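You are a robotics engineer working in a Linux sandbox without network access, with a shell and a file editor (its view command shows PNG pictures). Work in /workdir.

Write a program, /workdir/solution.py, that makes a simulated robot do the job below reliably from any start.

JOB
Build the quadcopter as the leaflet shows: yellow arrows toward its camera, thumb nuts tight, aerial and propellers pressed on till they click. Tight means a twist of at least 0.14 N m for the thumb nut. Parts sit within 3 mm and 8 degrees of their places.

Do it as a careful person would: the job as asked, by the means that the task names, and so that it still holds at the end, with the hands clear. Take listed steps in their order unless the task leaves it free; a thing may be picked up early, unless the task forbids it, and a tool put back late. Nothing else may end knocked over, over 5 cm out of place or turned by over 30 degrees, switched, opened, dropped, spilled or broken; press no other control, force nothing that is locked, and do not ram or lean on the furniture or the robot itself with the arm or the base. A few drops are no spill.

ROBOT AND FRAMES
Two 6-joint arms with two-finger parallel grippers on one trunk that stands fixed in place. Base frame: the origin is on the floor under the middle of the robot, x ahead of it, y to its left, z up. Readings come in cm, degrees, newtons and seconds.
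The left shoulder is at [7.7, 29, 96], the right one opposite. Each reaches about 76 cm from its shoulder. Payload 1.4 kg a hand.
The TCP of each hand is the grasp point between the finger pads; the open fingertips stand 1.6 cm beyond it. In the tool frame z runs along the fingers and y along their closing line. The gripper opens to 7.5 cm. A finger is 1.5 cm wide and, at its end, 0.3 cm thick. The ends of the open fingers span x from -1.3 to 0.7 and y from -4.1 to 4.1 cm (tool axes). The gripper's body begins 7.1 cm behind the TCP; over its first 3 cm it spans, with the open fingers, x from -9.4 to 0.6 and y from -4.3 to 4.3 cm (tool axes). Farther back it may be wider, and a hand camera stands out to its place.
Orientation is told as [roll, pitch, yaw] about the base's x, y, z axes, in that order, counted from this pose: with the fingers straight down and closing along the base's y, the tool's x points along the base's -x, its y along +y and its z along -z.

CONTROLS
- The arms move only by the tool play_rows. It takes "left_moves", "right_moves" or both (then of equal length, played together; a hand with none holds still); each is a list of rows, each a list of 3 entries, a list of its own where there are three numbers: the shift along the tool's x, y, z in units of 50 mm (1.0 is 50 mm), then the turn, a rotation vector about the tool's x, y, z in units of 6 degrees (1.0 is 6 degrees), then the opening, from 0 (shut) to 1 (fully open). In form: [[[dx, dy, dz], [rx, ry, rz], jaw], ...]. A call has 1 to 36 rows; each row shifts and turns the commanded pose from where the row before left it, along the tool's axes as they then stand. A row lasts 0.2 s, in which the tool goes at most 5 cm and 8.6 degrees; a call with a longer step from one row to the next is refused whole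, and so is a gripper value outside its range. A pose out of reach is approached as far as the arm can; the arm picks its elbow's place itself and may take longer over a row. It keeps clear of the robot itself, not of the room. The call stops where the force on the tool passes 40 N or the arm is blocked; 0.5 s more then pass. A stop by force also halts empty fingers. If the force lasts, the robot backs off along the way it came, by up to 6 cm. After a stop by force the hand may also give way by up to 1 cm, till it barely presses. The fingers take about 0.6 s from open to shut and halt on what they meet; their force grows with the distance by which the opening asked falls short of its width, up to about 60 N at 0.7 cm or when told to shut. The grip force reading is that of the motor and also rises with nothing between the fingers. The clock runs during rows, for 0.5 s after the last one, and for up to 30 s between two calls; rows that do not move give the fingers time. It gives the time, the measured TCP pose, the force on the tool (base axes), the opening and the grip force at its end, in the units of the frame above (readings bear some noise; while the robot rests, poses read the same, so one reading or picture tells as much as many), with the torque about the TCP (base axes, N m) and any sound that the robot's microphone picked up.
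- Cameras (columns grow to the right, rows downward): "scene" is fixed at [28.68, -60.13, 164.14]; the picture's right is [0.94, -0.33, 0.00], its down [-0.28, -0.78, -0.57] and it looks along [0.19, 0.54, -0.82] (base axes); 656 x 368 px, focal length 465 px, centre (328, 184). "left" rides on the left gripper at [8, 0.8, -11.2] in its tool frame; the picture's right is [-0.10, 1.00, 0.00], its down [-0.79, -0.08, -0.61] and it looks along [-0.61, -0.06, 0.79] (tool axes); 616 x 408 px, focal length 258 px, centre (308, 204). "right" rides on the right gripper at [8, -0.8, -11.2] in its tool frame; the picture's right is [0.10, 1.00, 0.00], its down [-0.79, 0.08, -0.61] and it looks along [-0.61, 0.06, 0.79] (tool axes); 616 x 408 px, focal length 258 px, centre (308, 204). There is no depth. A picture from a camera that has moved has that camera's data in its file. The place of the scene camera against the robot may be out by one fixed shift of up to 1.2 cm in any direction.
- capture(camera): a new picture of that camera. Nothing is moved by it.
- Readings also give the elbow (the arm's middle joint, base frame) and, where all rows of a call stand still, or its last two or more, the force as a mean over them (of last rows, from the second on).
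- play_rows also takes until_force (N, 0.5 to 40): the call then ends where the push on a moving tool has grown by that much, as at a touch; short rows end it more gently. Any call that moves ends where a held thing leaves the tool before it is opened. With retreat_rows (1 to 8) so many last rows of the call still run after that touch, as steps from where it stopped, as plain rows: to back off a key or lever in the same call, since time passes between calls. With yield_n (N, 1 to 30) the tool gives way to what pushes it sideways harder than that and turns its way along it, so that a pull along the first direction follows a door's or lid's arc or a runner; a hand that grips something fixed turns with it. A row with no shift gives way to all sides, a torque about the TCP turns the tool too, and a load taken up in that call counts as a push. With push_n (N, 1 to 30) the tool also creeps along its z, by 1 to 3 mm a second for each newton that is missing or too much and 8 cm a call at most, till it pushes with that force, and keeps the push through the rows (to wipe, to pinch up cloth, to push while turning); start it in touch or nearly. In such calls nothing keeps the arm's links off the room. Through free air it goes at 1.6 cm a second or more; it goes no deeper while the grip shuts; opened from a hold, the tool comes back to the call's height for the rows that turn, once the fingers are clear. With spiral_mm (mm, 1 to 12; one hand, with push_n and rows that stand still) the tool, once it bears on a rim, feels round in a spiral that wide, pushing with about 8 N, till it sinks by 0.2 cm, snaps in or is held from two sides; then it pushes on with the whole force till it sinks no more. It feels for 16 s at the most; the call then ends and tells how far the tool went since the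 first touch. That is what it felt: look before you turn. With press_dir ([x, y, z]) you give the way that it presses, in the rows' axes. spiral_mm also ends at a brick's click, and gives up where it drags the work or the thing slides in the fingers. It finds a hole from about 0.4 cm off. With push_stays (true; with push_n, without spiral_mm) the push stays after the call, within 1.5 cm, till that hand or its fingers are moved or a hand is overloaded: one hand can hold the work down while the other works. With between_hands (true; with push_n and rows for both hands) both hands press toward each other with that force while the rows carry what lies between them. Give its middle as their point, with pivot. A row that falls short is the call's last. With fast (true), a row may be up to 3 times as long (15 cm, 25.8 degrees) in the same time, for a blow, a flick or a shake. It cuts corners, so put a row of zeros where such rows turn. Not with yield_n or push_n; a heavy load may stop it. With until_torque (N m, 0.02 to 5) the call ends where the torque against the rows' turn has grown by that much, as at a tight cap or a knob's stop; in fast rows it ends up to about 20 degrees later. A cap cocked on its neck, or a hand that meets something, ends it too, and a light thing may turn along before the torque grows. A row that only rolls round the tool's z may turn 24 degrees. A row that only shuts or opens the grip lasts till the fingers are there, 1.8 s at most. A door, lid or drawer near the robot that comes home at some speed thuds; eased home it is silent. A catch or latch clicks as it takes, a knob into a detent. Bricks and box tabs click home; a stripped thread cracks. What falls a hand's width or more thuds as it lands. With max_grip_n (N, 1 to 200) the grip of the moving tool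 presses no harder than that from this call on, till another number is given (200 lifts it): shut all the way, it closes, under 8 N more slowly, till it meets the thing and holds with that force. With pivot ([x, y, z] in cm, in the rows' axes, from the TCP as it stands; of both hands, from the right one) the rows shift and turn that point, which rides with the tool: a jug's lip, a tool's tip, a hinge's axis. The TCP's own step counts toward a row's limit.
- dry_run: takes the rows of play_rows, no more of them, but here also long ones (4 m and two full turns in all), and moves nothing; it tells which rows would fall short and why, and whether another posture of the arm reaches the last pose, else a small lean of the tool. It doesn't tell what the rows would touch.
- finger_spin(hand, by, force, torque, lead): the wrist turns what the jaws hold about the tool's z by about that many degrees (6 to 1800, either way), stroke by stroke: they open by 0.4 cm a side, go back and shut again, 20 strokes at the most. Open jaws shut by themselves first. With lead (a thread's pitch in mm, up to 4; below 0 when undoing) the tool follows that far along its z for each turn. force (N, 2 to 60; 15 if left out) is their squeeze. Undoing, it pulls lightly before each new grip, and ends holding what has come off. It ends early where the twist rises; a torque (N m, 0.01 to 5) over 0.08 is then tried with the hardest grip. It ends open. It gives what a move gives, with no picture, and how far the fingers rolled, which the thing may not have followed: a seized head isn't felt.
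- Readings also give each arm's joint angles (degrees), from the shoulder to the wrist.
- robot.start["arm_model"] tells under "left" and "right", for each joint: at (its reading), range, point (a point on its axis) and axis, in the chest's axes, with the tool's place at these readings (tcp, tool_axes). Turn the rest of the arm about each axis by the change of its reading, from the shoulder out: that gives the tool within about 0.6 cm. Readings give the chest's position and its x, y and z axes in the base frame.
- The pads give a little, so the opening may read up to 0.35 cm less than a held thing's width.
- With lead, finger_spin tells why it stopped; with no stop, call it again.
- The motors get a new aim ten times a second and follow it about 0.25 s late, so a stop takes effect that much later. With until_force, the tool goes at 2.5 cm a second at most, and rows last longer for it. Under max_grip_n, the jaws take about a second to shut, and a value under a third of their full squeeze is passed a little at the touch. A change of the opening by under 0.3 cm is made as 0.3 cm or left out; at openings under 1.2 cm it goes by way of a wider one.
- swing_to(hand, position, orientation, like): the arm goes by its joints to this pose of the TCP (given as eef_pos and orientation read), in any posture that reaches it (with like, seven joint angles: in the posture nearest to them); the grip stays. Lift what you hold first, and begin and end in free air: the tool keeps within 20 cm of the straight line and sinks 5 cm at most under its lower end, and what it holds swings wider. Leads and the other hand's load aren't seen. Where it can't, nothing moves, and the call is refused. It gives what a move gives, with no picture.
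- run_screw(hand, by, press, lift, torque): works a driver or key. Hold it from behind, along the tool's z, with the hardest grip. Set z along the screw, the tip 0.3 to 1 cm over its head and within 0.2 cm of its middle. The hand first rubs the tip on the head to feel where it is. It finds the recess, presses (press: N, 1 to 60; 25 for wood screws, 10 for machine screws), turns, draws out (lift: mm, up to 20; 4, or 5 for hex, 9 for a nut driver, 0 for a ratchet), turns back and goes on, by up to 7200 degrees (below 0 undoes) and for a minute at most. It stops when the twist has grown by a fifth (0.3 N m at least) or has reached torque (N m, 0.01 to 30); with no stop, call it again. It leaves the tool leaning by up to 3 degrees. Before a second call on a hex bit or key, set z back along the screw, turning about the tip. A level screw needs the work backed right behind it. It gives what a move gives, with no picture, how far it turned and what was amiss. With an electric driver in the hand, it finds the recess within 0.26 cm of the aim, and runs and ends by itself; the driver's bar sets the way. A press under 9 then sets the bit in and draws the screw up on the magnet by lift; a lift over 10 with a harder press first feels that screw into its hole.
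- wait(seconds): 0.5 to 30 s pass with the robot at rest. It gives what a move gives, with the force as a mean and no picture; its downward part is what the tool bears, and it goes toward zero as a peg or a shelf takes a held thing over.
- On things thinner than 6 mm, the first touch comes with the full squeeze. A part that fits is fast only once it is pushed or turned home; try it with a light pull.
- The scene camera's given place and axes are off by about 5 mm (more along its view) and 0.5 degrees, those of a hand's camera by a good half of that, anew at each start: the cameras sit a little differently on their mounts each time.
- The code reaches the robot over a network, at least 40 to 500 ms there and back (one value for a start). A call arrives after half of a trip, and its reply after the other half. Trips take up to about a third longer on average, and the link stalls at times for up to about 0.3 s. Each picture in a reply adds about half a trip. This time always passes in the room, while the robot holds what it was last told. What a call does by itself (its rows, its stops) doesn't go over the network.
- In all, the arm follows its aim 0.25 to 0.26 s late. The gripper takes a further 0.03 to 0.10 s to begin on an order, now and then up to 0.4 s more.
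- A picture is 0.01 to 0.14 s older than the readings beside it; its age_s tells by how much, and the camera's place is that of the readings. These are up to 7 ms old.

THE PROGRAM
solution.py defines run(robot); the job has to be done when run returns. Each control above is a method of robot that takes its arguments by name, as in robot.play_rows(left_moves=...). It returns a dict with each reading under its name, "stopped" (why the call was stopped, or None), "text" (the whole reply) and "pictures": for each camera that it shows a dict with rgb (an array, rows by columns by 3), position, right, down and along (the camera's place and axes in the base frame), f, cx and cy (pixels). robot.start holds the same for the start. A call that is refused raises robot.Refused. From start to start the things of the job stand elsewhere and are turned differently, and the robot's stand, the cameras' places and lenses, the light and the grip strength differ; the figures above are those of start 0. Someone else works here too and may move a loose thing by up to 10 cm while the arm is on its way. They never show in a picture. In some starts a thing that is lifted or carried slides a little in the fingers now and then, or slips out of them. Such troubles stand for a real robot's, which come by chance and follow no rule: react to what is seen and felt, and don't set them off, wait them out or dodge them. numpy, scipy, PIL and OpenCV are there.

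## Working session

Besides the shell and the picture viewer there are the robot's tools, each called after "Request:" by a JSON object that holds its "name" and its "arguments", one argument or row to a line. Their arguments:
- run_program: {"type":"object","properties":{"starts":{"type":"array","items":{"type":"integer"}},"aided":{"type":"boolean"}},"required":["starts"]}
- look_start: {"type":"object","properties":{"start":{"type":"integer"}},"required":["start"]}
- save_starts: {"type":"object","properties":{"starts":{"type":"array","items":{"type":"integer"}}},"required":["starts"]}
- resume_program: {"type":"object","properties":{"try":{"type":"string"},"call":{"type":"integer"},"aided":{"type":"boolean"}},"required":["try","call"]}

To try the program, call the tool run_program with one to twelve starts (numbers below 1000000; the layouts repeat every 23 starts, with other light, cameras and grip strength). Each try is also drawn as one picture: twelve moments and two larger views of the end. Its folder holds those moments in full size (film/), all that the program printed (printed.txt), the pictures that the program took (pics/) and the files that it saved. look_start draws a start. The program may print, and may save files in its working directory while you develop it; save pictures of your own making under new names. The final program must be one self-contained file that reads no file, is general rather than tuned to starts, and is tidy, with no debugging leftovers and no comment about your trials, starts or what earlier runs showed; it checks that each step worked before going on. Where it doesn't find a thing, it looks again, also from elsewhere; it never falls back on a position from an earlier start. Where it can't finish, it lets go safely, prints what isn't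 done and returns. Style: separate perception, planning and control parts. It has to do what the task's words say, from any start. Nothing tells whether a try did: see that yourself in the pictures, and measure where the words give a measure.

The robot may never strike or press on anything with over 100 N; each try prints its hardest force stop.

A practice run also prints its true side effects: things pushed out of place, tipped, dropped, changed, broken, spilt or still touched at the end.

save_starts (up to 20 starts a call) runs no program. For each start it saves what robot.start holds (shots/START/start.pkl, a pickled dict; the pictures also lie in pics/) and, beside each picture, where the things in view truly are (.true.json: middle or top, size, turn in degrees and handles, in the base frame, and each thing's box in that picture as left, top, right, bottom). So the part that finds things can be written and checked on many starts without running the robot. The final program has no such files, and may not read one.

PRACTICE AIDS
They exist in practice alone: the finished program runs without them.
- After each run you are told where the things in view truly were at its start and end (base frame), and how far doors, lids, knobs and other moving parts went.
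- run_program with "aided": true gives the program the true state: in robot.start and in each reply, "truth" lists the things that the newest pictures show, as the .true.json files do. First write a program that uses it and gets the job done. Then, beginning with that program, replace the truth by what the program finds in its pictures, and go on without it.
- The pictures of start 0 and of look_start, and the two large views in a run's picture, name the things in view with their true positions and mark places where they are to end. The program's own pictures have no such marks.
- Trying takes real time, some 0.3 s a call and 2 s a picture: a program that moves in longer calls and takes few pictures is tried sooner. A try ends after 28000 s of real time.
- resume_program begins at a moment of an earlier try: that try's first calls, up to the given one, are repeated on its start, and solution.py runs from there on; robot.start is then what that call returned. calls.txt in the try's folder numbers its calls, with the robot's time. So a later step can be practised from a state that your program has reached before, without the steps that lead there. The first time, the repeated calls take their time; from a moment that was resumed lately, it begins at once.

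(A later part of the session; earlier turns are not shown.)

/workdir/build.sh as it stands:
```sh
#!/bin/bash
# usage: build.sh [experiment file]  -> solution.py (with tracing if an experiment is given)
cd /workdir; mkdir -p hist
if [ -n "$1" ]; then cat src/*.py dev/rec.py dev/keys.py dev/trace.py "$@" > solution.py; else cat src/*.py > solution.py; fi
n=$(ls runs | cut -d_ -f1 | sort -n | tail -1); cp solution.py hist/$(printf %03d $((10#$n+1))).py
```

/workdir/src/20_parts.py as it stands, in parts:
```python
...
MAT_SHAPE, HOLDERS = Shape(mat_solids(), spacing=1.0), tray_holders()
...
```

```bash
cd /workdir && cat src/70_control.py src/80_job.py
```

```text
# ==================================================================================== control: arms

FULL_OPENING = 7.5


def twist_between(a, b):
    """The shift and the rotation vector from pose a to pose b, in the base frame."""
    return np.r_[b[:3, 3] - a[:3, 3], rotvec(b[:3, :3] @ a[:3, :3].T)]


def twisted(at, twist):
    return pose(Rotation.from_rotvec(twist[3:]).as_matrix() @ at[:3, :3], at[:3, 3] + twist[:3])


class Hand:
    """One arm: its newest readings, what it was last told, and the part that it holds.

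    Each joint stays behind its command by its friction, in the sense of its last turn, and by its sag.
    """
    FRICTION = rad([0.06, 0.42, 0.1, 0.1, 0.12, 0.09])
    STIFFNESS = np.array([8000, 8000, 8000, 1000, 1000, 1000])  # N cm for each radian

    def __init__(self, start, side):
        self.side, self.chain, self.opening, self.stance = side, Chain(start, side), FULL_OPENING, None
        self.take(start)
        self.command, self.sag = self.stance.read, np.zeros(6)
        self.held = self.grip = None

    @property
    def tool(self):
        return self.stance.tool

    @property
    def part_pose(self):
        return self.tool @ self.held.pose

    def take(self, reply):
        side, fix = self.side, self.stance.fix if self.stance else np.eye(4)
        self.stance = Stance(self.chain, read_pose(reply, side), read_joints(reply, side), reply[side + "_width"], fix)
        self.force, self.moment = np.array(reply[side + "_ft_force"]), np.array(reply[side + "_moment"])

    def hold_belief(self, spread):
        """That the held part lies flat and midway between the pads, and may have slid so far along them."""
        slid = self.held.pose @ self.grip
        mean = nudge(offset(np.eye(4), slid) * [1, 0, 1, 0, 1, 0]) @ inverse(self.grip)
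        return self.held.belief((spread, 0.05, spread), (1.2, 15 * spread, 1.2), mean)

    def commands_for(self, route):
        """The poses to tell the arm so that its tool truly follows the route."""
        return self.chain.command_for(route @ inverse(self.stance.fix))

    def led(self, route, loads=0.0):
        """The commands for a route that make up for sag and friction, and for what the tool is to exert.

        A load is a force and a torque about the TCP, in N and N cm.
        """
        commands, out = self.commands_for(route), []
        expected, sense = self.chain.solve(self.stance.read)[0], np.zeros(6)
        for command, joints, load in zip(commands, self.chain.solve(commands)[0], np.broadcast_to(loads, (len(route), 6))):
            sense = np.clip(sense + (joints - expected) / (0.2 * self.FRICTION), -1, 1)
            rates, expected = self.chain.jacobian(joints), joints
            out.append(twisted(command, rates @ (self.sag + sense * self.FRICTION + load @ rates / self.STIFFNESS)))
        return out

    def learn(self, before, commands):
        """Takes in how far the joints have come to rest from where a free move should have left them."""
        expected = self.chain.solve(before)[0]
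        for joints in self.chain.solve(np.array(commands))[0] - self.sag:
            expected = np.clip(expected, joints - self.FRICTION, joints + self.FRICTION)
        self.sag += 0.75 * np.clip(expected - self.chain.solve(self.stance.read)[0], -rad(1.5), rad(1.5))


class Rig:
    """Sends rows to both hands, takes pictures and keeps the readings."""
    ROWS = 36

    def __init__(self, robot):
        self.robot, self.sounds = robot, ""
        self.hands = [Hand(robot.start, side) for side in SIDES]

    def other(self, hand):
        return self.hands[hand is self.hands[0]]

    def play(self, moves, free=False, **options):
        """Plays lists of (commanded pose, opening) for one hand or both; tells why it was stopped, if it was."""
        before = {hand: hand.stance.read for hand in moves}
        rows = {hand.side: self._rows(hand, steps) for hand, steps in moves.items()}
        count = max(map(len, rows.values()))
        for own in rows.values():
            own += [[[0, 0, 0], [0, 0, 0], own[-1][2]]] * (count - len(own))
        size = math.ceil(count / math.ceil(count / self.ROWS))
        for first in range(0, count, size):
            self.reply = self.robot.play_rows(**{side + "_moves": own[first:first + size] for side, own in rows.items()}, **options)
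            for hand in self.hands:
                hand.take(self.reply)
            if self.reply["stopped"]:
                for hand in moves:
                    hand.command = hand.stance.read
                return self.reply["stopped"]
        for hand, steps in moves.items() if free else []:
            hand.learn(before[hand], [command for command, _ in steps])
        return None

    @staticmethod
    def _rows(hand, steps):
        rows = []
        for target, opening in steps:
            way = offset(hand.command, target)
            for command in blend(hand.command, target, max(1, math.ceil(max(norm(way[:3]) / 4.9, norm(way[3:]) / rad(8.5))))):
                step = offset(hand.command, command)
                rows.append([(step[:3] / 5).tolist(), (step[3:] / rad(6)).tolist(), float(min(opening / FULL_OPENING, 1))])
                hand.command, hand.opening = command, opening
        return rows

    def follow(self, routes):
        """Moves hands along routes through free air; each ends with its opening."""
        moves = {}
        for hand, (route, opening) in routes.items():
            hand.stance.fix = np.eye(4)
            commands = hand.commands_for(route)
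            moves[hand] = [(command, hand.opening if k < 2 else opening) for k, command in enumerate([*commands, commands[-1]])]
        return self.play(moves, free=True)

    def trace(self, hand, route, loads=0.0, free=False, **options):
        """Leads a hand along a short route, a pose a row."""
        return self.play({hand: [(command, hand.opening) for command in hand.led(np.array(route), loads)]}, free, **options)

    def glide(self, hand, target, speed=0.8, free=True):
        """Moves a hand straight to a near target, by up to so many cm a row and easing out."""
        way = twist_between(hand.tool, target)
        count = math.ceil(max(norm(way[:3]), 12 * norm(way[3:])) / speed + 1.2)
        shares = 1 - (1 - np.arange(1, count + 1) / count) ** 1.6
        return self.trace(hand, [twisted(hand.tool, share * way) for share in shares], free=free)

    def settle(self, hand, target, level=0.06, height=0.12, tries=4):
        """Glides to a target till the readings put the TCP that near to it; tells whether they do."""
        for attempt in range(tries + 1):
            miss = twist_between(hand.tool, target)
            if norm(miss[:2]) < level and abs(miss[2]) < height and norm(miss[3:]) < rad(0.6):
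                return True
            if attempt == tries or self.glide(hand, target):
                return False

    def press(self, hand, poses, forces, at=(0, 0, 0), **options):
        """Takes the held part through these poses while this point of it presses down with these forces."""
        tools = np.array(poses) @ inverse(hand.held.pose)
        lever = apply(poses[-1], at) - tools[-1, :3, 3]
        return self.trace(hand, tools, np.reshape(forces, (-1, 1)) * np.r_[-Z, np.cross(lever, -Z)], **options)

    def set_opening(self, hand, opening, **options):
        self.play({hand: [(hand.command, opening)]}, **options)

    def look(self, *hands):
        stances = {hand.side: hand.stance for hand in self.hands}
        return [View(self.robot.capture(camera=hand.side)["pictures"][hand.side], hand.side, stances) for hand in hands]


# ================================================================================= control: the job

class Builder:
    """Carries the planner's moves out, and checks each of them in the pictures and the readings."""
    HOVER = 3.0

    def __init__(self, robot):
        self.rig = Rig(robot)
        self.scene = self.planner = None
        self.steps = []

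    # ---------------------------------------------------------------------------- getting about

    def relief(self):
        return self.planner.fixed_relief(self.scene.loose) if self.scene else Relief([])

    def travel(self, hand, goal, opening, other_goal=None):
        """Takes a hand to a pose through free air, and the other one to its goal, or else out of the way."""
        other, relief = self.rig.other(hand), self.relief()

        def route(own, start, end):
            load = apply(own.held.pose, own.held.shape.cloud) if own.held else np.zeros((0, 3))
            return start[None] if start is end else route_between(own.chain, start, end, relief, load)

        if other_goal is None:
            roomy = arm_gaps(hand.chain, route(hand, hand.tool, goal), other.chain, other.tool[None]).min() > 3 * ARMS_APART
            other_goal = other.tool if roomy else home_pose(other.chain)
        for by_way_of in ([], [(hand.tool, aside_pose(other.chain))], [(aside_pose(hand.chain), aside_pose(other.chain))]):
            stops = [(hand.tool, other.tool), *by_way_of, (goal, other_goal)]
            legs = [staggered([hand.chain, other.chain], [route(hand, a[0], b[0]), route(other, a[1], b[1])])
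                    for a, b in zip(stops, stops[1:])]
            if all(legs):
                own, others = map(np.concatenate, zip(*legs))
                moves = {hand: (own, opening)} | ({other: (others, FULL_OPENING)} if np.ptp(others, axis=0).any() else {})
                return not self.rig.follow(moves)
        return False

    def look(self, *hands):
        views = self.rig.look(*hands)
        self.scene.balance(views)
        return views

    def survey(self):
        """Pictures of the whole mat from both hands."""
        views, (left, right) = [], self.rig.hands
        for goals in zip(*map(survey_stations, SIDES)):
            self.travel(left, goals[0], FULL_OPENING, goals[1])
            views += self.rig.look(left, right)
        return views

    def search(self):
        views = self.survey()
        self.scene.balance(views)
        self.scene.search(views)

    # ---------------------------------------------------------------------------------- handling

    def take(self, hand, move):
        """Grips the move's part and lifts it; tells whether the hand then holds it."""
        part, rig, scene = move.taking.part, self.rig, self.scene
        grasp, expected = inverse(part.pose) @ move.taking.pose @ move.grip, part.pose
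        self.travel(hand, moved(part.pose @ grasp, self.HOVER * Z), move.taking.opening)
        views = self.look(hand)
        if scene.refit(part, views, 0.35) < 0.12:
            scene.loose.remove(part)
            return False
        if not part.kind.alike(part.pose, expected, 0.5, 8):
            return False
        rig.glide(hand, moved(part.pose @ grasp, 1.6 * Z))
        views += self.look(hand)
        scene.refit(part, views, 0.15)
        rig.settle(hand, moved(part.pose @ grasp, 1.4 * Z), 0.25 * (move.taking.opening - move.width), 0.5, 2)
        rig.glide(hand, moved(part.pose @ grasp, 0.1 * Z), 0.5)
        rig.settle(hand, part.pose @ grasp, 0.12, 0.13, 3)
        miss = offset(hand.tool, part.pose @ grasp) * [1, 0, 1, 0, 1, 0]
        rig.set_opening(hand, 0)
        if abs(hand.stance.width - move.width + 0.1) > 0.35:
            part.failures += 1
            rig.set_opening(hand, move.taking.opening)
            rig.glide(hand, moved(hand.tool, self.HOVER * Z))
            return False
        scene.loose.remove(part)
        hand.held, hand.grip = Body(part.shape, nudge(miss) @ inverse(move.grip), hand.side, part.kind), move.grip
        scene.carried.append(hand.held)
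        rig.glide(hand, moved(hand.tool, self.HOVER * Z), 1.2)
        Fit(self.look(hand), scene.bodies, Unknowns({hand.held: hand.hold_belief(0.2)}, [], [])).run(10, 6, 3)
        return True

    def let_go(self, hand, play):
        """Opens the fingers and lifts the hand off the part; returns the part as it was last held."""
        part = Body(hand.held.shape, hand.part_pose, kind=hand.held.kind)
        self.scene.carried.remove(hand.held)
        hand.held = None
        self.rig.trace(hand, [hand.tool])
        self.rig.set_opening(hand, hand.stance.width + 0.1 + 2 * play)
        self.rig.glide(hand, moved(hand.tool, self.HOVER * Z))
        return part

    def put_down(self, hand, leaving):
        tool = leaving.pose @ inverse(hand.held.pose)
        self.travel(hand, moved(tool, self.HOVER * Z), 0)
        self.rig.glide(hand, moved(tool, 0.5 * Z))
        self.rig.settle(hand, moved(tool, 0.05 * Z), 0.25, 0.12, 2)
        part = self.let_go(hand, Grips.PLAY)
        part.pose = leaving.rest
        self.scene.loose.append(part)
        if self.scene.refit(part, self.look(hand), 0.4) < 0.12:
            self.scene.loose.remove(part)

    def align(self, hand, spread):
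        """Measures with both cameras how the held part lies in the hand and stands to the drone."""
        views = self.look(*self.rig.hands)
        return self.scene.measure({hand.held: hand.hold_belief(spread)}, views, round(3 + 30 * spread), 5, 3)[0]

    def bring(self, hand, leaving):
        """Takes the held part to just over its slot, with the other hand's camera looking on."""
        slot, other = leaving.slot, self.rig.other(hand)
        tools = moved(leaving.pose @ inverse(hand.held.pose), np.array([slot.entry + 1.2, 0, slot.entry + 5])[:, None] * Z)
        point = apply(leaving.pose, slot.entry * Z)
        watch = watch_pose(other.chain, other.tool, point, hand.chain, tools, hand.stance.width, self.relief(), self.scene.built)
        self.travel(hand, moved(tools[0], 1.0 * Z), 0, watch)
        self.rig.glide(hand, tools[0])

    def engage(self, hand, leaving):
        """Lowers the held part on to its post or into its socket; tells whether it has gone in."""
        rig, mouth = self.rig, moved(leaving.pose, leaving.slot.entry * Z)

        def sunk():
            return mouth[2, 3] - hand.part_pose[2, 3] > min(0.35, leaving.slot.entry / 3)

        self.align(hand, 0.25)
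        for attempt in range(3):
            rig.glide(hand, moved(mouth, 0.4 * Z) @ inverse(hand.held.pose))
            self.align(hand, 0.1)
            rig.settle(hand, moved(mouth, 0.25 * Z) @ inverse(hand.held.pose), 0.07, 0.15, 2)
            rig.press(hand, moved(mouth, np.array([0.1, 0, 0, 0, 0])[:, None] * Z), [0, 0, 1, 2, 3])
            turns = np.linspace(0, 6 * np.pi, 28)[1:]
            spiral = 0.35 * (turns / turns[-1])[:, None] * np.c_[np.cos(turns), np.sin(turns), 0 * turns]
            for part in np.split(spiral, 3):
                if not sunk():
                    rig.press(hand, moved(mouth, part), 3)
            if sunk():
                return True
            rig.trace(hand, [hand.tool])
            rig.glide(hand, moved(hand.tool, 0.6 * Z), free=False)
        return False

    def lower(self, hand, leaving):
        """Slides the part down to its seat; tells whether it has come there."""
        for force in (2, 3, 4, 5):
            height = hand.part_pose[2, 3] - leaving.pose[2, 3]
            heights = np.r_[np.arange(height, 0.8, -0.5), np.arange(min(height, 0.8), 0, -0.25), 0, 0]
            self.rig.press(hand, moved(leaving.pose, heights[:, None] * Z), np.r_[np.full(len(heights) - 1, force - 2), force])
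            if hand.part_pose[2, 3] - leaving.pose[2, 3] < 0.2:
                return True
        return False

    def fit(self, hand, leaving):
        slot = leaving.slot
        self.bring(hand, leaving)
        if self.engage(hand, leaving):
            self.lower(hand, leaving)
        part = self.let_go(hand, Grips.LEAST_PLAY)
        self.scene.built.append(part)
        self.scene.measure({part: part.belief(0.2, 3)}, self.look(*self.rig.hands), 10, 5, 3)
        slot.part = part
        return True

    # ------------------------------------------------------------------------------------ the job

    def begin(self):
        self.scene = Scene(self.survey(), {hand.side: hand.chain for hand in self.rig.hands})
        self.planner, self.steps = Planner(self.scene), leaflet_steps(self.scene.built[0])

    def open_steps(self):
        return [slots for slots in ([slot for slot in step if not slot.part] for step in self.steps) if slots]

    def advance(self):
        if any(map(self.scene.missing, LOOSE_KINDS)):
            self.search()
        move = self.planner.next_move(self.open_steps())
        if move is None:
            return False
        hand = self.rig.hands[SIDES.index(move.side)]
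        if self.take(hand, move):
            (self.fit if move.leaving.slot else self.put_down)(hand, move.leaving)
        return True
```

```bash
cd /workdir && cat dev/trace.py dev/rec.py dev/keys.py dev/x_arms.py dev/env.py dev/mock.py; cat /tmp/m2.py
```

```text
# ---- development only
import time as _time, re, types
np.set_printoptions(linewidth=200, suppress=True, precision=2)
_B = [None]
def _t(): return "%6.1f #%d" % (getattr(_B[0].rig, "reply", {}).get("clock", 0), len(_B[0].rig.robot.log) - 1)
def _f(T): return '(%.1f,%.1f,%.1f) L%.0f b%.0f' % (*T[:3, 3], np.degrees(np.arctan2(-T[2, 0], -T[2, 2])), np.degrees(heading(np.cross(T[:3, 1], Z))))
def _e(a, b): return np.array2string(twist_between(a, b) * [10, 10, 10, 57.3, 57.3, 57.3], precision=1)
LOG = []
def say(*a): LOG.append(re.sub(r'(?<=\S) +', ' ', _t() + ' ' + ' '.join(map(str, a))))
def _wrap(cls, name, after=None, before=None):
    inner = getattr(cls, name)
    def call(self, *a, **k):
        state = before(self, *a, **k) if before else None
        r = inner(self, *a, **k)
        if after: after(self, r, state, *a, **k)
        return r
    setattr(cls, name, call)
_wrap(Builder, "take", lambda s, r, st, h, m: say("  taken", r, "w %.2f/%.2f" % (h.stance.width, m.width), _e(inverse(m.grip), h.held.pose) if h.held else ""),
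      lambda s, h, m: say("MOVE", m.taking.part.kind.name, m.side, _f(m.taking.pose @ m.grip), "->", _f(m.leaving.pose @ m.grip), m.leaving.slot.name if m.leaving.slot else "spot", "cost %.1f" % m.cost))
_wrap(Rig, "press", lambda s, r, st, h, P, f, *a, **k: say("      press", len(P), np.ravel(f)[-1], "part", _e(P[-1], h.part_pose), "F", h.force, r or ""))
_wrap(Scene, "refit", lambda s, r, st, p, v, sp: (sp != 0.3 or r < 0.25) and say("    refit", p.kind.name, "%.2f" % r, _e(st, p.pose)), lambda s, p, v, sp: p.pose)
_wrap(Scene, "measure", lambda s, r, st, b, v, *re: say("    measure", np.array(r), *[_e(a, p.pose) for a, p in zip(st, b)], "fix", *[_e(np.eye(4), x.stance.fix) for x in v]), lambda s, b, v, *re: [p.pose for p in b])
_wrap(Rig, "glide", lambda s, r, st, h, t, *a, **k: say("      glide", st, "miss", _e(t, h.tool), "F", h.force, r or ""), lambda s, h, t, *a, **k: _e(h.tool, t))
_wrap(Rig, "play", lambda s, r, st, *a, **k: [say("  !!", l) for l in s.reply["text"].splitlines() if l.split(":")[0].replace("left", "").replace("right", "").strip() not in ("clock", "_eef_pos", "_orientation", "_ft_force", "_moment", "_width", "_gripper_force", "_joint angles", "_elbow", "_mean force", "chest position", "chest axes", "joints allow a turn about the tool's z of", "truth")])
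_wrap(Builder, "travel", lambda s, r, st, h, g, *a: say("    travel", h.side, r, _e(g, h.tool), "other", _f(s.rig.other(h).tool)) if s.scene else None)
_wrap(Builder, "engage", lambda s, r, st, h, l: say("  engaged", r))
_wrap(Builder, "lower", lambda s, r, st, h, l: say("  lowered", r, _e(l.pose, h.part_pose)))
_wrap(Builder, "fit", lambda s, r, st, h, l: say("FITTED", l.slot.name, r, _e(l.pose, l.slot.part.pose) if l.slot.part else ""))
_wrap(Builder, "search", lambda s, r, st: say("SEARCHED; missing", [(k.name, s.scene.missing(k)) for k in LOOSE_KINDS if s.scene.missing(k)]))
def start_number(robot):
    key = np.r_[robot.start["left_eef_pos"], robot.start["right_eef_pos"], robot.start["pictures"]["scene"]["position"]]
    return int(np.argmin(norm(np.array(START_KEYS) - key, axis=1)))
def traced(robot, body):
    robot = robot if isinstance(robot, Recorder) else Recorder(robot)
    b = _B[0] = Builder(robot)
    try:
        body(b)
    except Exception:
        LOG.append(traceback.format_exc()); print(LOG[-1][-200:])
    finally:
        robot.dump(); pickle.dump(POINTS, open("points.pkl", "wb")); pickle.dump(SNAPS, open("snaps.pkl", "wb")); open("trace.txt", "w").write("\n".join(LOG) + "\n")
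SNAPS = {}
_SHAPES = {id(k.shape): k.name for k in LOOSE_KINDS + [BASE]} | {id(MAT_SHAPE): "mat"} | {id(s): k for k, (s, _) in enumerate(HOLDERS)}
def _mark(s, r, st, *hands):
    for k, v in enumerate(r): v.call = len(s.robot.log) - len(r) + k
_wrap(Rig, "look", _mark)
def _snap(s, r, st, *a):
    for v in s.views:
        if hasattr(v, "call"):
            SNAPS[v.call] = dict(side=v.side, mat=v.mat_colour, stances={k: (x.tool, x.lens, x.width) for k, x in v.stances.items()}, free=[s.bodies.index(b) for b in s.unknowns.beliefs if b in s.bodies],
                                 bodies=[(_SHAPES[id(b.shape)], b.pose, b.carrier) for b in s.bodies])
_wrap(Fit, "run", _snap)
POINTS = {}
def checkpoint(b):
    sc, log = b.scene, b.rig.robot.log
    pack = lambda B: [(x.kind.name, x.pose, x.carrier) for x in B]
    POINTS[len(log) - 1] = dict(start=log[0][2], reply={k: v for k, v in b.rig.reply.items() if k != "pictures"}, mat=sc.mat.pose, holders=[x.pose for x in sc.holders],
        built=pack(sc.built), loose=pack(sc.loose), carried=pack(sc.carried), colours=sc.mat_colours,
        hands=[(h.chain.calibration.copy(), h.command, h.sag.copy(), h.opening, h.stance.fix, h.grip) for h in b.rig.hands],
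        slots=[sc.built.index(s.part) if s.part else None for step in b.steps for s in step])
def restore(b, P):
    kinds = {k.name: k for k in LOOSE_KINDS + [BASE]}
    unpack = lambda B: [Body(kinds[n].shape, p, c, kinds[n]) for n, p, c in B]
    sc = b.scene = Scene.__new__(Scene)
    sc.mat, sc.holders = Body(MAT_SHAPE, P["mat"]), [Body(s, p) for (s, _), p in zip(HOLDERS, P["holders"])]
    sc.built, sc.loose, sc.carried, sc.mat_colours = unpack(P["built"]), unpack(P["loose"]), unpack(P["carried"]), P["colours"]
    sc.bare, sc.chains = grid(np.arange(-16, 17.0), np.arange(-41, 42.0), [0]).reshape(-1, 3), [h.chain for h in b.rig.hands]
    b.rig.reply = P["reply"]
    for h, v in zip(b.rig.hands, P["hands"]):
        h.chain.calibration, h.command, h.sag, h.opening, h.stance.fix, h.grip = v
        h.take(P["reply"]); h.held = next((x for x in sc.carried if x.carrier == h.side), None)
    b.planner, b.steps = Planner(sc), leaflet_steps(sc.built[0])
    for s, k in zip([s for step in b.steps for s in step], P["slots"]): s.part = None if k is None else sc.built[k]
def resumed(robot, body):
    import base64
    P = pickle.loads(base64.b64decode(POINT))
    robot = Recorder(robot); robot.start = P["start"]; robot.log[0] = ("start", {}, P["start"])
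    traced(robot, lambda b: (restore(b, P), body(b)))
_wrap(Builder, "advance", lambda s, r, st: checkpoint(s))


import pickle, time, traceback
class Recorder:
    def __init__(self, robot):
        self._r, self.start, self.Refused, self.log = robot, robot.start, robot.Refused, [("start", {}, self._light(robot.start))]
    def _light(self, d):
        d = dict(d)
        d["pictures"] = {k: {a: b for a, b in p.items() if a != "rgb"} for k, p in d.get("pictures", {}).items()}
        return d
    def __getattr__(self, name):
        def call(**kw):
            try:
                d = getattr(self._r, name)(**kw)
            except self.Refused as e:
                self.log.append((name, kw, {"refused": str(e)}))
                raise
            self.log.append((name, kw, self._light(d)))
            return d
        return call
    def dump(self):
        pickle.dump(self.log, open("log.pkl", "wb"))
START_KEYS = [[31, 12, 100, 26, -46, 100, 29, -60, 164], [31, 13, 97, 26, -47, 97, 20, 75, 143], [31, 13, 97, 28, -17, 103, 29, -3, 184], [28, 43, 97, 23, -49, 97, 18, -19, 184], [32, 11, 97, 24, -48, 97, 31, -96, 115], [26, 46, 97, 30, -14, 97, 22, 69, 158], [28, 43, 97, 33, -22, 97, 13, 42, 173], [27, 44, 97, 25, -48, 101, 24, 53, 168], [28, 44, 102, 28, -17, 100, 40, -87, 138], [28, 44, 97, 34, -20, 97, 1, -82, 120], [33, 22, 100, 31, -11, 97, 12, 90, 140], [27, 46, 97, 30, -15, 97, 43, 88, 125], [25, 48, 97, 32, -9, 97, 32, -68, 143], [29, 42, 97, 33, -22, 100, 28, -33, 185], [26, 47, 97, 27, -46, 101, 28, -18, 185], [34, 27, 97, 29, -41, 100, 11, 76, 149], [32, 24, 97, 29, -42, 97, 10, -42, 167], [32, 23, 101, 28, -43, 97, 13, 82, 139], [26, 46, 102, 27, -46, 97, 25, 52, 171], [26, 47, 97, 32, -10, 97, 29, 67, 161], [25, 47, 97, 31, -12, 97, 27, -72, 144], [29, 42, 100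, 32, -23, 100, 27, 54, 164], [31, 13, 101, 32, -11, 97, 23, 67, 151]]
def run(robot):
    def body(b):
        b.begin()
        for _ in range(22):
            if b.open_steps()[0][0].kind is NUT: break
            if not b.advance(): say("no move"); break
            if any(s.part and norm(s.part.pose[:3, 3] - s.goal[:3, 3]) > 0.7 for st in b.steps for s in st): say("bad fit"); break
    traced(robot, body)
import glob,pickle,sys,os,time
os.environ['OPENBLAS_NUM_THREADS']='1'
for _f in sorted(glob.glob('/workdir/src/*.py')): exec(compile(open(_f).read(),_f,'exec'))
np.set_printoptions(linewidth=200,suppress=True,precision=2)
sys.path.insert(0,'/workdir/dev')
from mont import mont
# a kinematic stand-in: the survey is replayed from the log, later pictures are blank
exec(open('/workdir/dev/env.py').read());exec(open('/workdir/dev/data.py').read())
for f in ('rec','keys','trace'): exec(open(f'/workdir/dev/{f}.py').read())
class Mock:
    class Refused(Exception): pass
    def __init__(s,n):
        s.start=pickle.load(open(f'/workdir/shots/{n}/start.pkl','rb'));s.ch={k:Chain(s.start,k) for k in SIDES}
        s.T={k:read_pose(s.start,k) for k in SIDES};s.w={k:7.5 for k in SIDES};s.clock=0;s.grip=1;s.worst=[]
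    def play_rows(s,**kw):
        d={'stopped':None,'text':''}
        for k in SIDES:
            rows=kw.get(k+'_moves',[])
            for r in rows:
                assert norm(r[0])<=1.0001 and norm(r[1])*6<=8.6 and 0<=r[2]<=1,r
                s.T[k]=s.T[k]@nudge(np.r_[np.array(r[0])*5,np.array(r[1])*rad(6)]);s.w[k]=r[2]*7.5 if r[2] else s.grip
                room=s.ch[k].room(s.T[k])
                if room<-0.5: s.worst.append((k,round(s.clock),round(float(room),1)))
            n=len(rows) if rows else locals().get('n',0)
            j=np.degrees(s.ch[k].joints_for(s.T[k]))
            d.update({k+'_eef_pos':s.T[k][:3,3].tolist(),k+'_orientation':Rotation.from_matrix(s.T[k][:3,:3]@FINGERS_DOWN).as_euler('xyz',degrees=True).tolist(),
                k+'_joint angles':np.insert(j,2,0).tolist(),k+'_width':s.w[k],k+'_ft_force':[0,0,0],k+'_moment':[0,0,0]})
        s.clock+=0.2*n+0.7;d['clock']=s.clock;return d
    def capture(s,camera):
        s.clock+=.25;p=dict(s.start['pictures'][camera]);p['rgb']=np.full_like(p['rgb'],150);return {'pictures':{camera:p}}
def mocked(n):
    m=Mock(n);b=_B[0]=Builder(Recorder(m));ch,V,sc=load_scene(n);sc.carried=[];sc.mat_colours={}
    for h in b.rig.hands: h.chain.calibration=ch[h.side].calibration;h.stance.refresh()
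    sc.chains=[h.chain for h in b.rig.hands]
    sc.built[0].pose=shift(*sc.built[0].pose[:3,3])@turn(Z,heading(sc.built[0].pose[:3,0]))
    b.scene=sc;b.planner=Planner(sc);b.steps=leaflet_steps(sc.built[0])
    return m,b
agreement=lambda *a:0.5
_take=Builder.take
def _mock_take(s,h,mv):
    s.rig.robot._r.grip=mv.width-.1;return _take(s,h,mv)
Builder.take=_mock_take
# runs the built solution.py against the replayed survey + kinematic mock, as a smoke test
import sys,pickle,glob,os
os.environ['OPENBLAS_NUM_THREADS']='1'
os.chdir('/tmp');exec(open('/workdir/solution.py').read());exec(open('/workdir/dev/data.py').read())
src=open('/workdir/dev/mock.py').read();exec(src[src.index('class Mock'):src.index('def mocked')])
n=int(sys.argv[1]);m=Mock(n)
def _begin(b):
    ch,V,sc=load_scene(n)
    for h in b.rig.hands: h.chain.calibration=ch[h.side].calibration;h.stance.refresh()
    sc.chains=[h.chain for h in b.rig.hands];sc.built[0].pose=shift(*sc.built[0].pose[:3,3])@turn(Z,heading(sc.built[0].pose[:3,0]))
    b.scene=sc;b.planner=Planner(sc);b.steps=leaflet_steps(sc.built[0])
Builder.begin=_begin
exec(src[src.index('agreement=lambda'):])
run(m);print('\n'.join(l for l in LOG if len(sys.argv)>2 or 'MOVE' in l or 'Trace' in l or 'False' in l));print(m.clock,m.worst)
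```

```bash
cd /workdir && cat dev/data.py dev/show.py; cat /tmp/p.py
```

```text
def mkstance(chain,d,pic=None):
    k=chain.side
    return Stance(chain,lens_pose(pic)@inverse(chain.mount) if pic is not None else read_pose(d,k),read_joints(d,k),d[k+'_width'])
def mkview(ch,side,pic,d,other=None):
    st={k:mkstance(ch[k],d if k==side or other is None else other,pic if k==side else None) for k in SIDES if k==side or other is not None or k+'_eef_pos' in d}
    v=View(pic,side,st);set_mat(v);return v
def set_mat(v):
    g=np.stack(np.meshgrid(np.arange(38,70,1.),np.arange(-35,38,1.),[75.]),-1).reshape(-1,3)
    uv,z=v.project(g);ok=v.covers(uv)&(z>1);uv=uv[ok].astype(int);uv=uv[v.clear_of_hand()[uv[:,1],uv[:,0]]>0]
    if len(uv)>50: v.mat_colour=np.median(v.rgb[uv[:,1],uv[:,0]],0).astype(np.float32)
def load_views(s,extra=True):
    st,out=pickle.load(open(f'/workdir/runs/005_start{s}/cal.pkl','rb'))
    ch={k:Chain(st,k) for k in SIDES};cal=pickle.load(open(f'/workdir/runs/005_start{s}/calib.pkl','rb'))
    for k in SIDES: ch[k].calibration=np.r_[cal[k],np.zeros(6)]
    V=[mkview(ch,o['side'],o['pic'],o['d']) for o in out]
    if s==0 and extra:
        last=None
        for d in pickle.load(open('/workdir/runs/004_start0/log.pkl','rb'))[2:]:
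            if 'clock' in d: last=d
            else:
                for k,p in d['pictures'].items(): V.append(mkview(ch,k,p,last))
        for o in pickle.load(open('/workdir/runs/006_start0/x.pkl','rb'))[1]: V.append(mkview(ch,o['side'],o['pic'],o['d']))
    return st,ch,V
def section(view,o,a,b,ra,rb,k=50,gamma=0.7):
    """warp picture on the plane o+s*a+t*b"""
    s=np.arange(ra[0],ra[1],1/k);t=np.arange(rb[1],rb[0],-1/k)
    P=np.asarray(o)+s[None,:,None]*a+t[:,None,None]*b;uv,_=view.project(P)
    im=cv2.remap(view.rgb[...,::-1].copy(),uv[...,0].astype(np.float32),uv[...,1].astype(np.float32),cv2.INTER_CUBIC)
    im=(255*(im/255.)**gamma).astype(np.uint8)
    for x in range(math.ceil(ra[0]),math.ceil(ra[1])):
        for y in range(math.ceil(rb[0]),math.ceil(rb[1])):
            cv2.drawMarker(im,(int((x-ra[0])*k),int((rb[1]-y)*k)),(255,0,255) if x and y else (0,255,0),cv2.MARKER_CROSS,5)
    return im
def best_views(V,p,d,n=1,w=1.0):
    sc=[]
    for i,v in enumerate(V):
        uv,z=v.project(np.asarray(p,float));r=v.eye-p
        ok=v.covers(uv,35) and z>0 and (uv[1]<125 or abs(uv[0]-308)>200 or (abs(uv[0]-308)>130 and uv[1]<170))
        sc.append(-1e9 if not ok else -np.log(z)-w*2*angle_between(r,d))
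    return [V[i] for i in np.argsort(sc)[::-1][:n]]
def overlay(view,bodies,show,size=460,gamma=0.75,pad=1.05,draw=True,box=None):
    """zoomed crop round show[0] with the outlines of show"""
    stage=Stage(view,bodies);show=[b for b in show] or stage.fingers
    uv,_=view.project(apply(show[0].seen_at(view),show[0].shape.corners))
    c=(uv.min(0)+uv.max(0))/2;h=min(np.ptp(uv,axis=0).max()/2*pad+3,300)
    if box is not None: c,h=np.array(box[:2],float),box[2]
    k=size/2/h;M=np.array([[k,0,size/2-k*c[0]],[0,k,size/2-k*c[1]]])
    im=cv2.warpAffine(view.rgb[...,::-1].copy(),M,(size,size),flags=cv2.INTER_CUBIC);im=(255*(im/255.)**gamma).astype(np.uint8)
    for b in show if draw else []:
        o=Outline(stage,b,2)
        if not len(o.rows): continue
        _,g,t=o.misses(0.8)
        for p,n,tt in zip(o.pixels@M[:,:2].T+M[:,2],o.across,t):
            d=np.array([-n[1],n[0]])*min(k*.5,3);cv2.line(im,tuple(((p-d)*16).astype(int)),tuple(((p+d)*16).astype(int)),(0,255,0) if tt>.4 else (255,0,255),1,cv2.LINE_AA,4)
    return im
class Replay:
    """returns the logged replies in order"""
    class Refused(Exception): pass
    def __init__(s,folder):
        s.folder=folder;s.L=pickle.load(open(f'{folder}/log.pkl','rb'));s.i=0;s.files={}
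        for k in SIDES:
            fs=sorted(glob.glob(f'{folder}/pics/*_{k}.png'),key=lambda f:int(os.path.basename(f).split('_')[0]))
            calls=[i for i,(n,kw,d) in enumerate(s.L) if k in d.get('pictures',{})]
            if len(fs)!=len(calls): print('pictures',len(fs),'calls',len(calls))
            s.files.update({(i,k):f for i,f in zip(calls,fs)})
        s.start=s.load(0)
    def load(s,i):
        d=dict(s.L[i][2]);d['pictures']={k:dict(p) for k,p in d.get('pictures',{}).items()}
        for k,p in d['pictures'].items():
            if (i,k) in s.files: p['rgb']=np.ascontiguousarray(cv2.imread(s.files[i,k])[...,::-1])
        return d
    def __getattr__(s,name):
        if name.startswith('_'): raise AttributeError(name)
        def call(**kw):
            s.i+=1
            assert s.L[s.i][0]==name,(s.i,name,s.L[s.i][0])
            return s.load(s.i)
        return call
def survey_views(folder):
    r=Replay(folder);rig=Rig(r);V=[]
    for k in range(12):
        d=r.play_rows()
        for h in rig.hands: h.take(d)
        V+=rig.look(*rig.hands)
    return r,{h.side:h.chain for h in rig.hands},V
TRUTH_NAME={'motor arm':('orange motor arm','blue motor arm'),'satellite aerial':('aerial',),'propeller':('green propeller','white propeller')}
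def truth_of(r):
    T={}
    for n,k,d in r.L:
        for t in d.get('truth',[]): T[(t['name'],*np.round(np.array(t['centre'])/1.5))]=t
    return list(T.values())
def report(scene,r):
    T=truth_of(r);out=[];G=shift(54.5+5*(scene.mat.pose[0,3]>57.5),5*round((scene.mat.pose[1,3]-2)/5)+2,75)@inverse(scene.mat.pose)
    for k in LOOSE_KINDS:
        B=[b for b in scene.loose if b.kind is k];line=f'{k.name[:4]}'
        c=[t for t in T if k.name in TRUTH_NAME.get(t['name'],(t['name'],))]
        D=[min([norm(np.array(t['centre'])-apply(G,b.middle)) for t in c],default=9) for b in B]
        if B: line+=' %d/%d'%(100*min(scene.scores[b][0] for b in B),100*(scene.scores[B[0]][1]+[0])[0])
        line+=''.join(' E%.1f'%d for d in D if d>.3 and (d<2 or 'prop' not in k.name))
        out.append(line+(' MISSING' if len(B)<k.count else ''))
    return [' | '.join(out)]
def draw_bodies(view,bodies,show,scale=1):
    im=cv2.resize(view.rgb[...,::-1].copy(),None,fx=scale,fy=scale,interpolation=cv2.INTER_CUBIC);st=Stage(view,bodies)
    for b in show:
        o=Outline(st,b,2)
        if not len(o.rows): continue
        for p,t in zip(o.pixels,o.misses(.8)[2]): cv2.circle(im,tuple((((p+.5)*scale-.5)*16).astype(int)),10,(0,255,0) if t>.4 else (255,0,255),-1,cv2.LINE_AA,4)
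    return im
KINDS={k.name:k for k in LOOSE_KINDS+[BASE]}
def load_scene(s):
    ch,V,sc=pickle.load(open(f'/tmp/sv{s}.pkl','rb'))
    sc.carried=[];sc.mat_colours={}
    if hasattr(sc,'base') and not getattr(sc,'built',None): sc.built=[sc.base]
    for b in sc.bodies:
        b.failures=0
        if b.kind: b.kind=KINDS[b.kind.name];b.shape=b.kind.shape
    return ch,V,sc
# show.py folder call[:kind|:all][:half size px] ...   overlays from snaps.pkl -> /tmp/m.png
exec(open('/workdir/dev/env.py').read());exec(open('/workdir/dev/data.py').read())
import types
def snap_view(r,S,c):
    s=S[c];st={k:types.SimpleNamespace(tool=t,lens=l,width=w,side=k) for k,(t,l,w) in s['stances'].items()}
    v=View(r.load(c)['pictures'][s['side']],s['side'],st);v.mat_colour=s['mat']
    B=[Body(MAT_SHAPE if n=='mat' else HOLDERS[n][0] if isinstance(n,int) else KINDS[n].shape,p,cr,KINDS.get(n)) for n,p,cr in s['bodies']]
    return v,B,[B[i] for i in s['free']]
if __name__=='__main__':
    folder=glob.glob(f'/workdir/runs/{sys.argv[1].split("_")[0]}_start{sys.argv[1].split("_")[1]}')[0];r=Replay(folder);S=pickle.load(open(folder+'/snaps.pkl','rb'));ims=[]
    for a in sys.argv[2:]:
        c,*o=a.split(':');c=int(c)
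        if c not in S:
            d=r.load(c)['pictures'];im=cv2.resize(next(iter(d.values()))['rgb'][...,::-1],(500,331))
        else:
            v,B,F=snap_view(r,S,c);st=Stage(v,B);show=[b for b in B if b.kind and norm(apply(b.seen_at(v),b.shape.middle)-apply(F[0].seen_at(v),F[0].shape.middle))<14]
            box=None
            if len(o)>0 and o[0]:
                p=np.array([float(x) for x in o[0].split(',')]);box=(*v.project(apply(F[0].seen_at(v),p[:3]))[0],p[3]*v.focal/v.project(apply(F[0].seen_at(v),p[:3]))[1])
            im=overlay(v,B,F[:1]+[b for b in show if b is not F[0]],500,pad=1.3,box=box,draw='raw' not in o)
        cv2.putText(im,str(c),(3,14),0,.5,(0,255,255),1);ims.append(im)
    mont(ims,min(3,len(ims)))
exec(open('/workdir/dev/env.py').read());exec(open('/workdir/dev/data.py').read())
verbose='-v' in sys.argv
f=lambda T:'(%.0f,%.0f,%.1f) L%.0f b%.0f'%(*T[:3,3],np.degrees(np.arctan2(-T[2,0],-T[2,2])),np.degrees(heading(np.cross(T[:3,1],Z))))
for s in [int(a) for a in sys.argv[1:] if a!='-v']:
    ch,V,sc=load_scene(s);del V
    sc.base.pose=shift(*sc.base.pose[:2,3],MAT_TOP+1.68)@turn(Z,heading(sc.base.pose[:3,0]))
    pl=Planner(sc);t0=time.time();line=[];steps=leaflet_steps();N=0;worst=0
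    while steps:
        slots=steps[0];n=0;name=slots[0].kind.name[-6:]
        while slots:
            t=time.time();m=pl.next_move(steps) if n<22 else None;n+=1;N+=1
            if m is None:
                sl=min(slots,key=lambda s:s.pose[0,3]);b=[b for b in sc.loose if b.kind is sl.kind];
                print('   fail',s,n,sl.name,[x.middle for x in b],'pick',[float(round(pl._takings([x],x.kind,pl.fixed_relief()).costs.min(),1)) for x in b],'goal',pl._fittings([sl],[]).costs.min())
                slots.remove(sl)
                b=b[0];sc.loose.remove(b);b.pose=sc.base.pose@sl.pose;sc.built.append(b);continue
            part,L=m.taking.part,m.leaving
            if verbose:print('%-16s %-5s w%.1f %-28s -> %-28s %-28s cost %.1f  %.1fs'%(part.kind.name,m.side,m.width,f(m.taking.pose@m.grip),f(L.pose@m.grip),L.slot.name if L.slot else '',m.cost,time.time()-t))
            sc.loose.remove(part)
            if L.slot: slots.remove(L.slot);sc.built.append(part);part.pose=L.pose;worst=max(worst,m.cost)
            else: sc.loose.append(Body(part.shape,L.rest,kind=part.kind))
        line.append(f'{name} {n}');steps.pop(0)
    print(s,'%.0fs'%(time.time()-t0),N,' | '.join(line),'worst %.1f'%worst,flush=True)
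```

```bash
cd /workdir && python3 - <<'E'
s=open('dev/data.py').read()
s=s.replace("""    for b in sc.bodies:
        b.failures=0
""","""    sc.mat.shape=MAT_SHAPE
    for b,(sh,_) in zip(sc.holders,HOLDERS): b.shape=sh
    for b in sc.bodies:
        b.failures=0
""")
open('dev/data.py','w').write(s)
E
./build.sh dev/x_arms.py && time python3 /tmp/m2.py 2 2>&1 | tail -40; ls /tmp/sv*.pkl | wc -l
```

```text
   0.0 #0 MOVE blue motor arm left (40.0,33.6,77.3) L51 b-77 -> (60.2,-7.5,77.3) L50 b-44 rear left blue motor arm cost 3.0
26.749999999999996 []
23
real	0m8.573s
user	0m8.211s
sys	0m0.351s
```

```bash
cd /workdir && python3 /tmp/m2.py 2 v 2>&1 | tail -40
```

```text
   0.0 #0 MOVE blue motor arm left (40.0,33.6,77.3) L51 b-77 -> (60.2,-7.5,77.3) L50 b-44 rear left blue motor arm cost 3.0
   4.3 #1 travel left True [-0.1 -0. -0. -0. 0. -0. ] other (28.0,-17.1,103.0) L0 b3
   4.3 #2 refit blue motor arm 0.50 [0. 0. 0. 0. 0. 0.]
   5.8 #3 glide [ 0.1 0. -14. 0. -0. 0. ] miss [-0.6 0.1 -0.8 0.1 0.1 -0. ] F [0 0 0] 
   5.8 #4 refit blue motor arm 0.50 [0. 0. 0. 0. 0. 0.]
   7.8 #5 glide [ 0.6 -0.1 -14.2 -0.1 -0.1 0. ] miss [-0.1 -0.6 0. -0.1 0. 0. ] F [0 0 0] 
  10.2 #7 glide [ 0. 0. 30. -0. -0. -0.] miss [ 2.4 0.6 5. 0.3 -0.6 -0. ] F [0 0 0] 
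  10.2 #8 taken True w 1.46/1.56 [1.1 0. 0.2 0. 0.1 0. ]
  15.1 #9 travel left True [-0.3 0. -0.1 0. 0. -0. ] other (52.5,-20.8,84.2) L37 b-12
  16.4 #10 glide [ 0.3 -0. -9.9 -0. -0. 0. ] miss [-0.5 0.4 -2. 0.1 0.1 -0.1] F [0 0 0] 
  16.4 #12 measure [0.5] [0. 0. 0. 0. 0. 0.] fix [0. 0. 0. 0. 0. 0.] [0. 0. 0. 0. 0. 0.]
  18.1 #13 glide [ 0.5 -0.4 -6. -0.1 -0.1 0.1] miss [-0.4 0.1 -0.5 0. 0. 0.1] F [0 0 0] 
  18.1 #15 measure [0.5] [0. 0. 0. 0. 0. 0.] fix [0. 0. 0. 0. 0. 0.] [0. 0. 0. 0. 0. 0.]
  20.2 #16 press 5 3 part [-11.8 9.2 -24.4 2.5 3.7 -0. ] F [0 0 0] 
  20.2 #16 engaged True
  22.8 #17 press 9 2 part [ -9.1 6.1 -16.2 1.7 2.5 0.1] F [0 0 0] 
  22.8 #17 lowered True [ -9.1 6.1 -16.2 1.7 2.5 0.1]
  26.2 #20 glide [ 0. 0. 30. 0. -0. 0.] miss [ 2.2 -0.9 9.9 -0.5 -0.7 -0.2] F [0 0 0] 
  26.2 #22 measure [0.5] [ 0. 0. 0. -0. 0. -0.] fix [0. 0. 0. 0. 0. 0.] [0. 0. 0. 0. 0. 0.]
  26.2 #22 FITTED rear left blue motor arm True [ -9.1 6.1 -16.2 1.7 2.5 0.1]
  26.2 #22 bad fit
26.749999999999996 []
```

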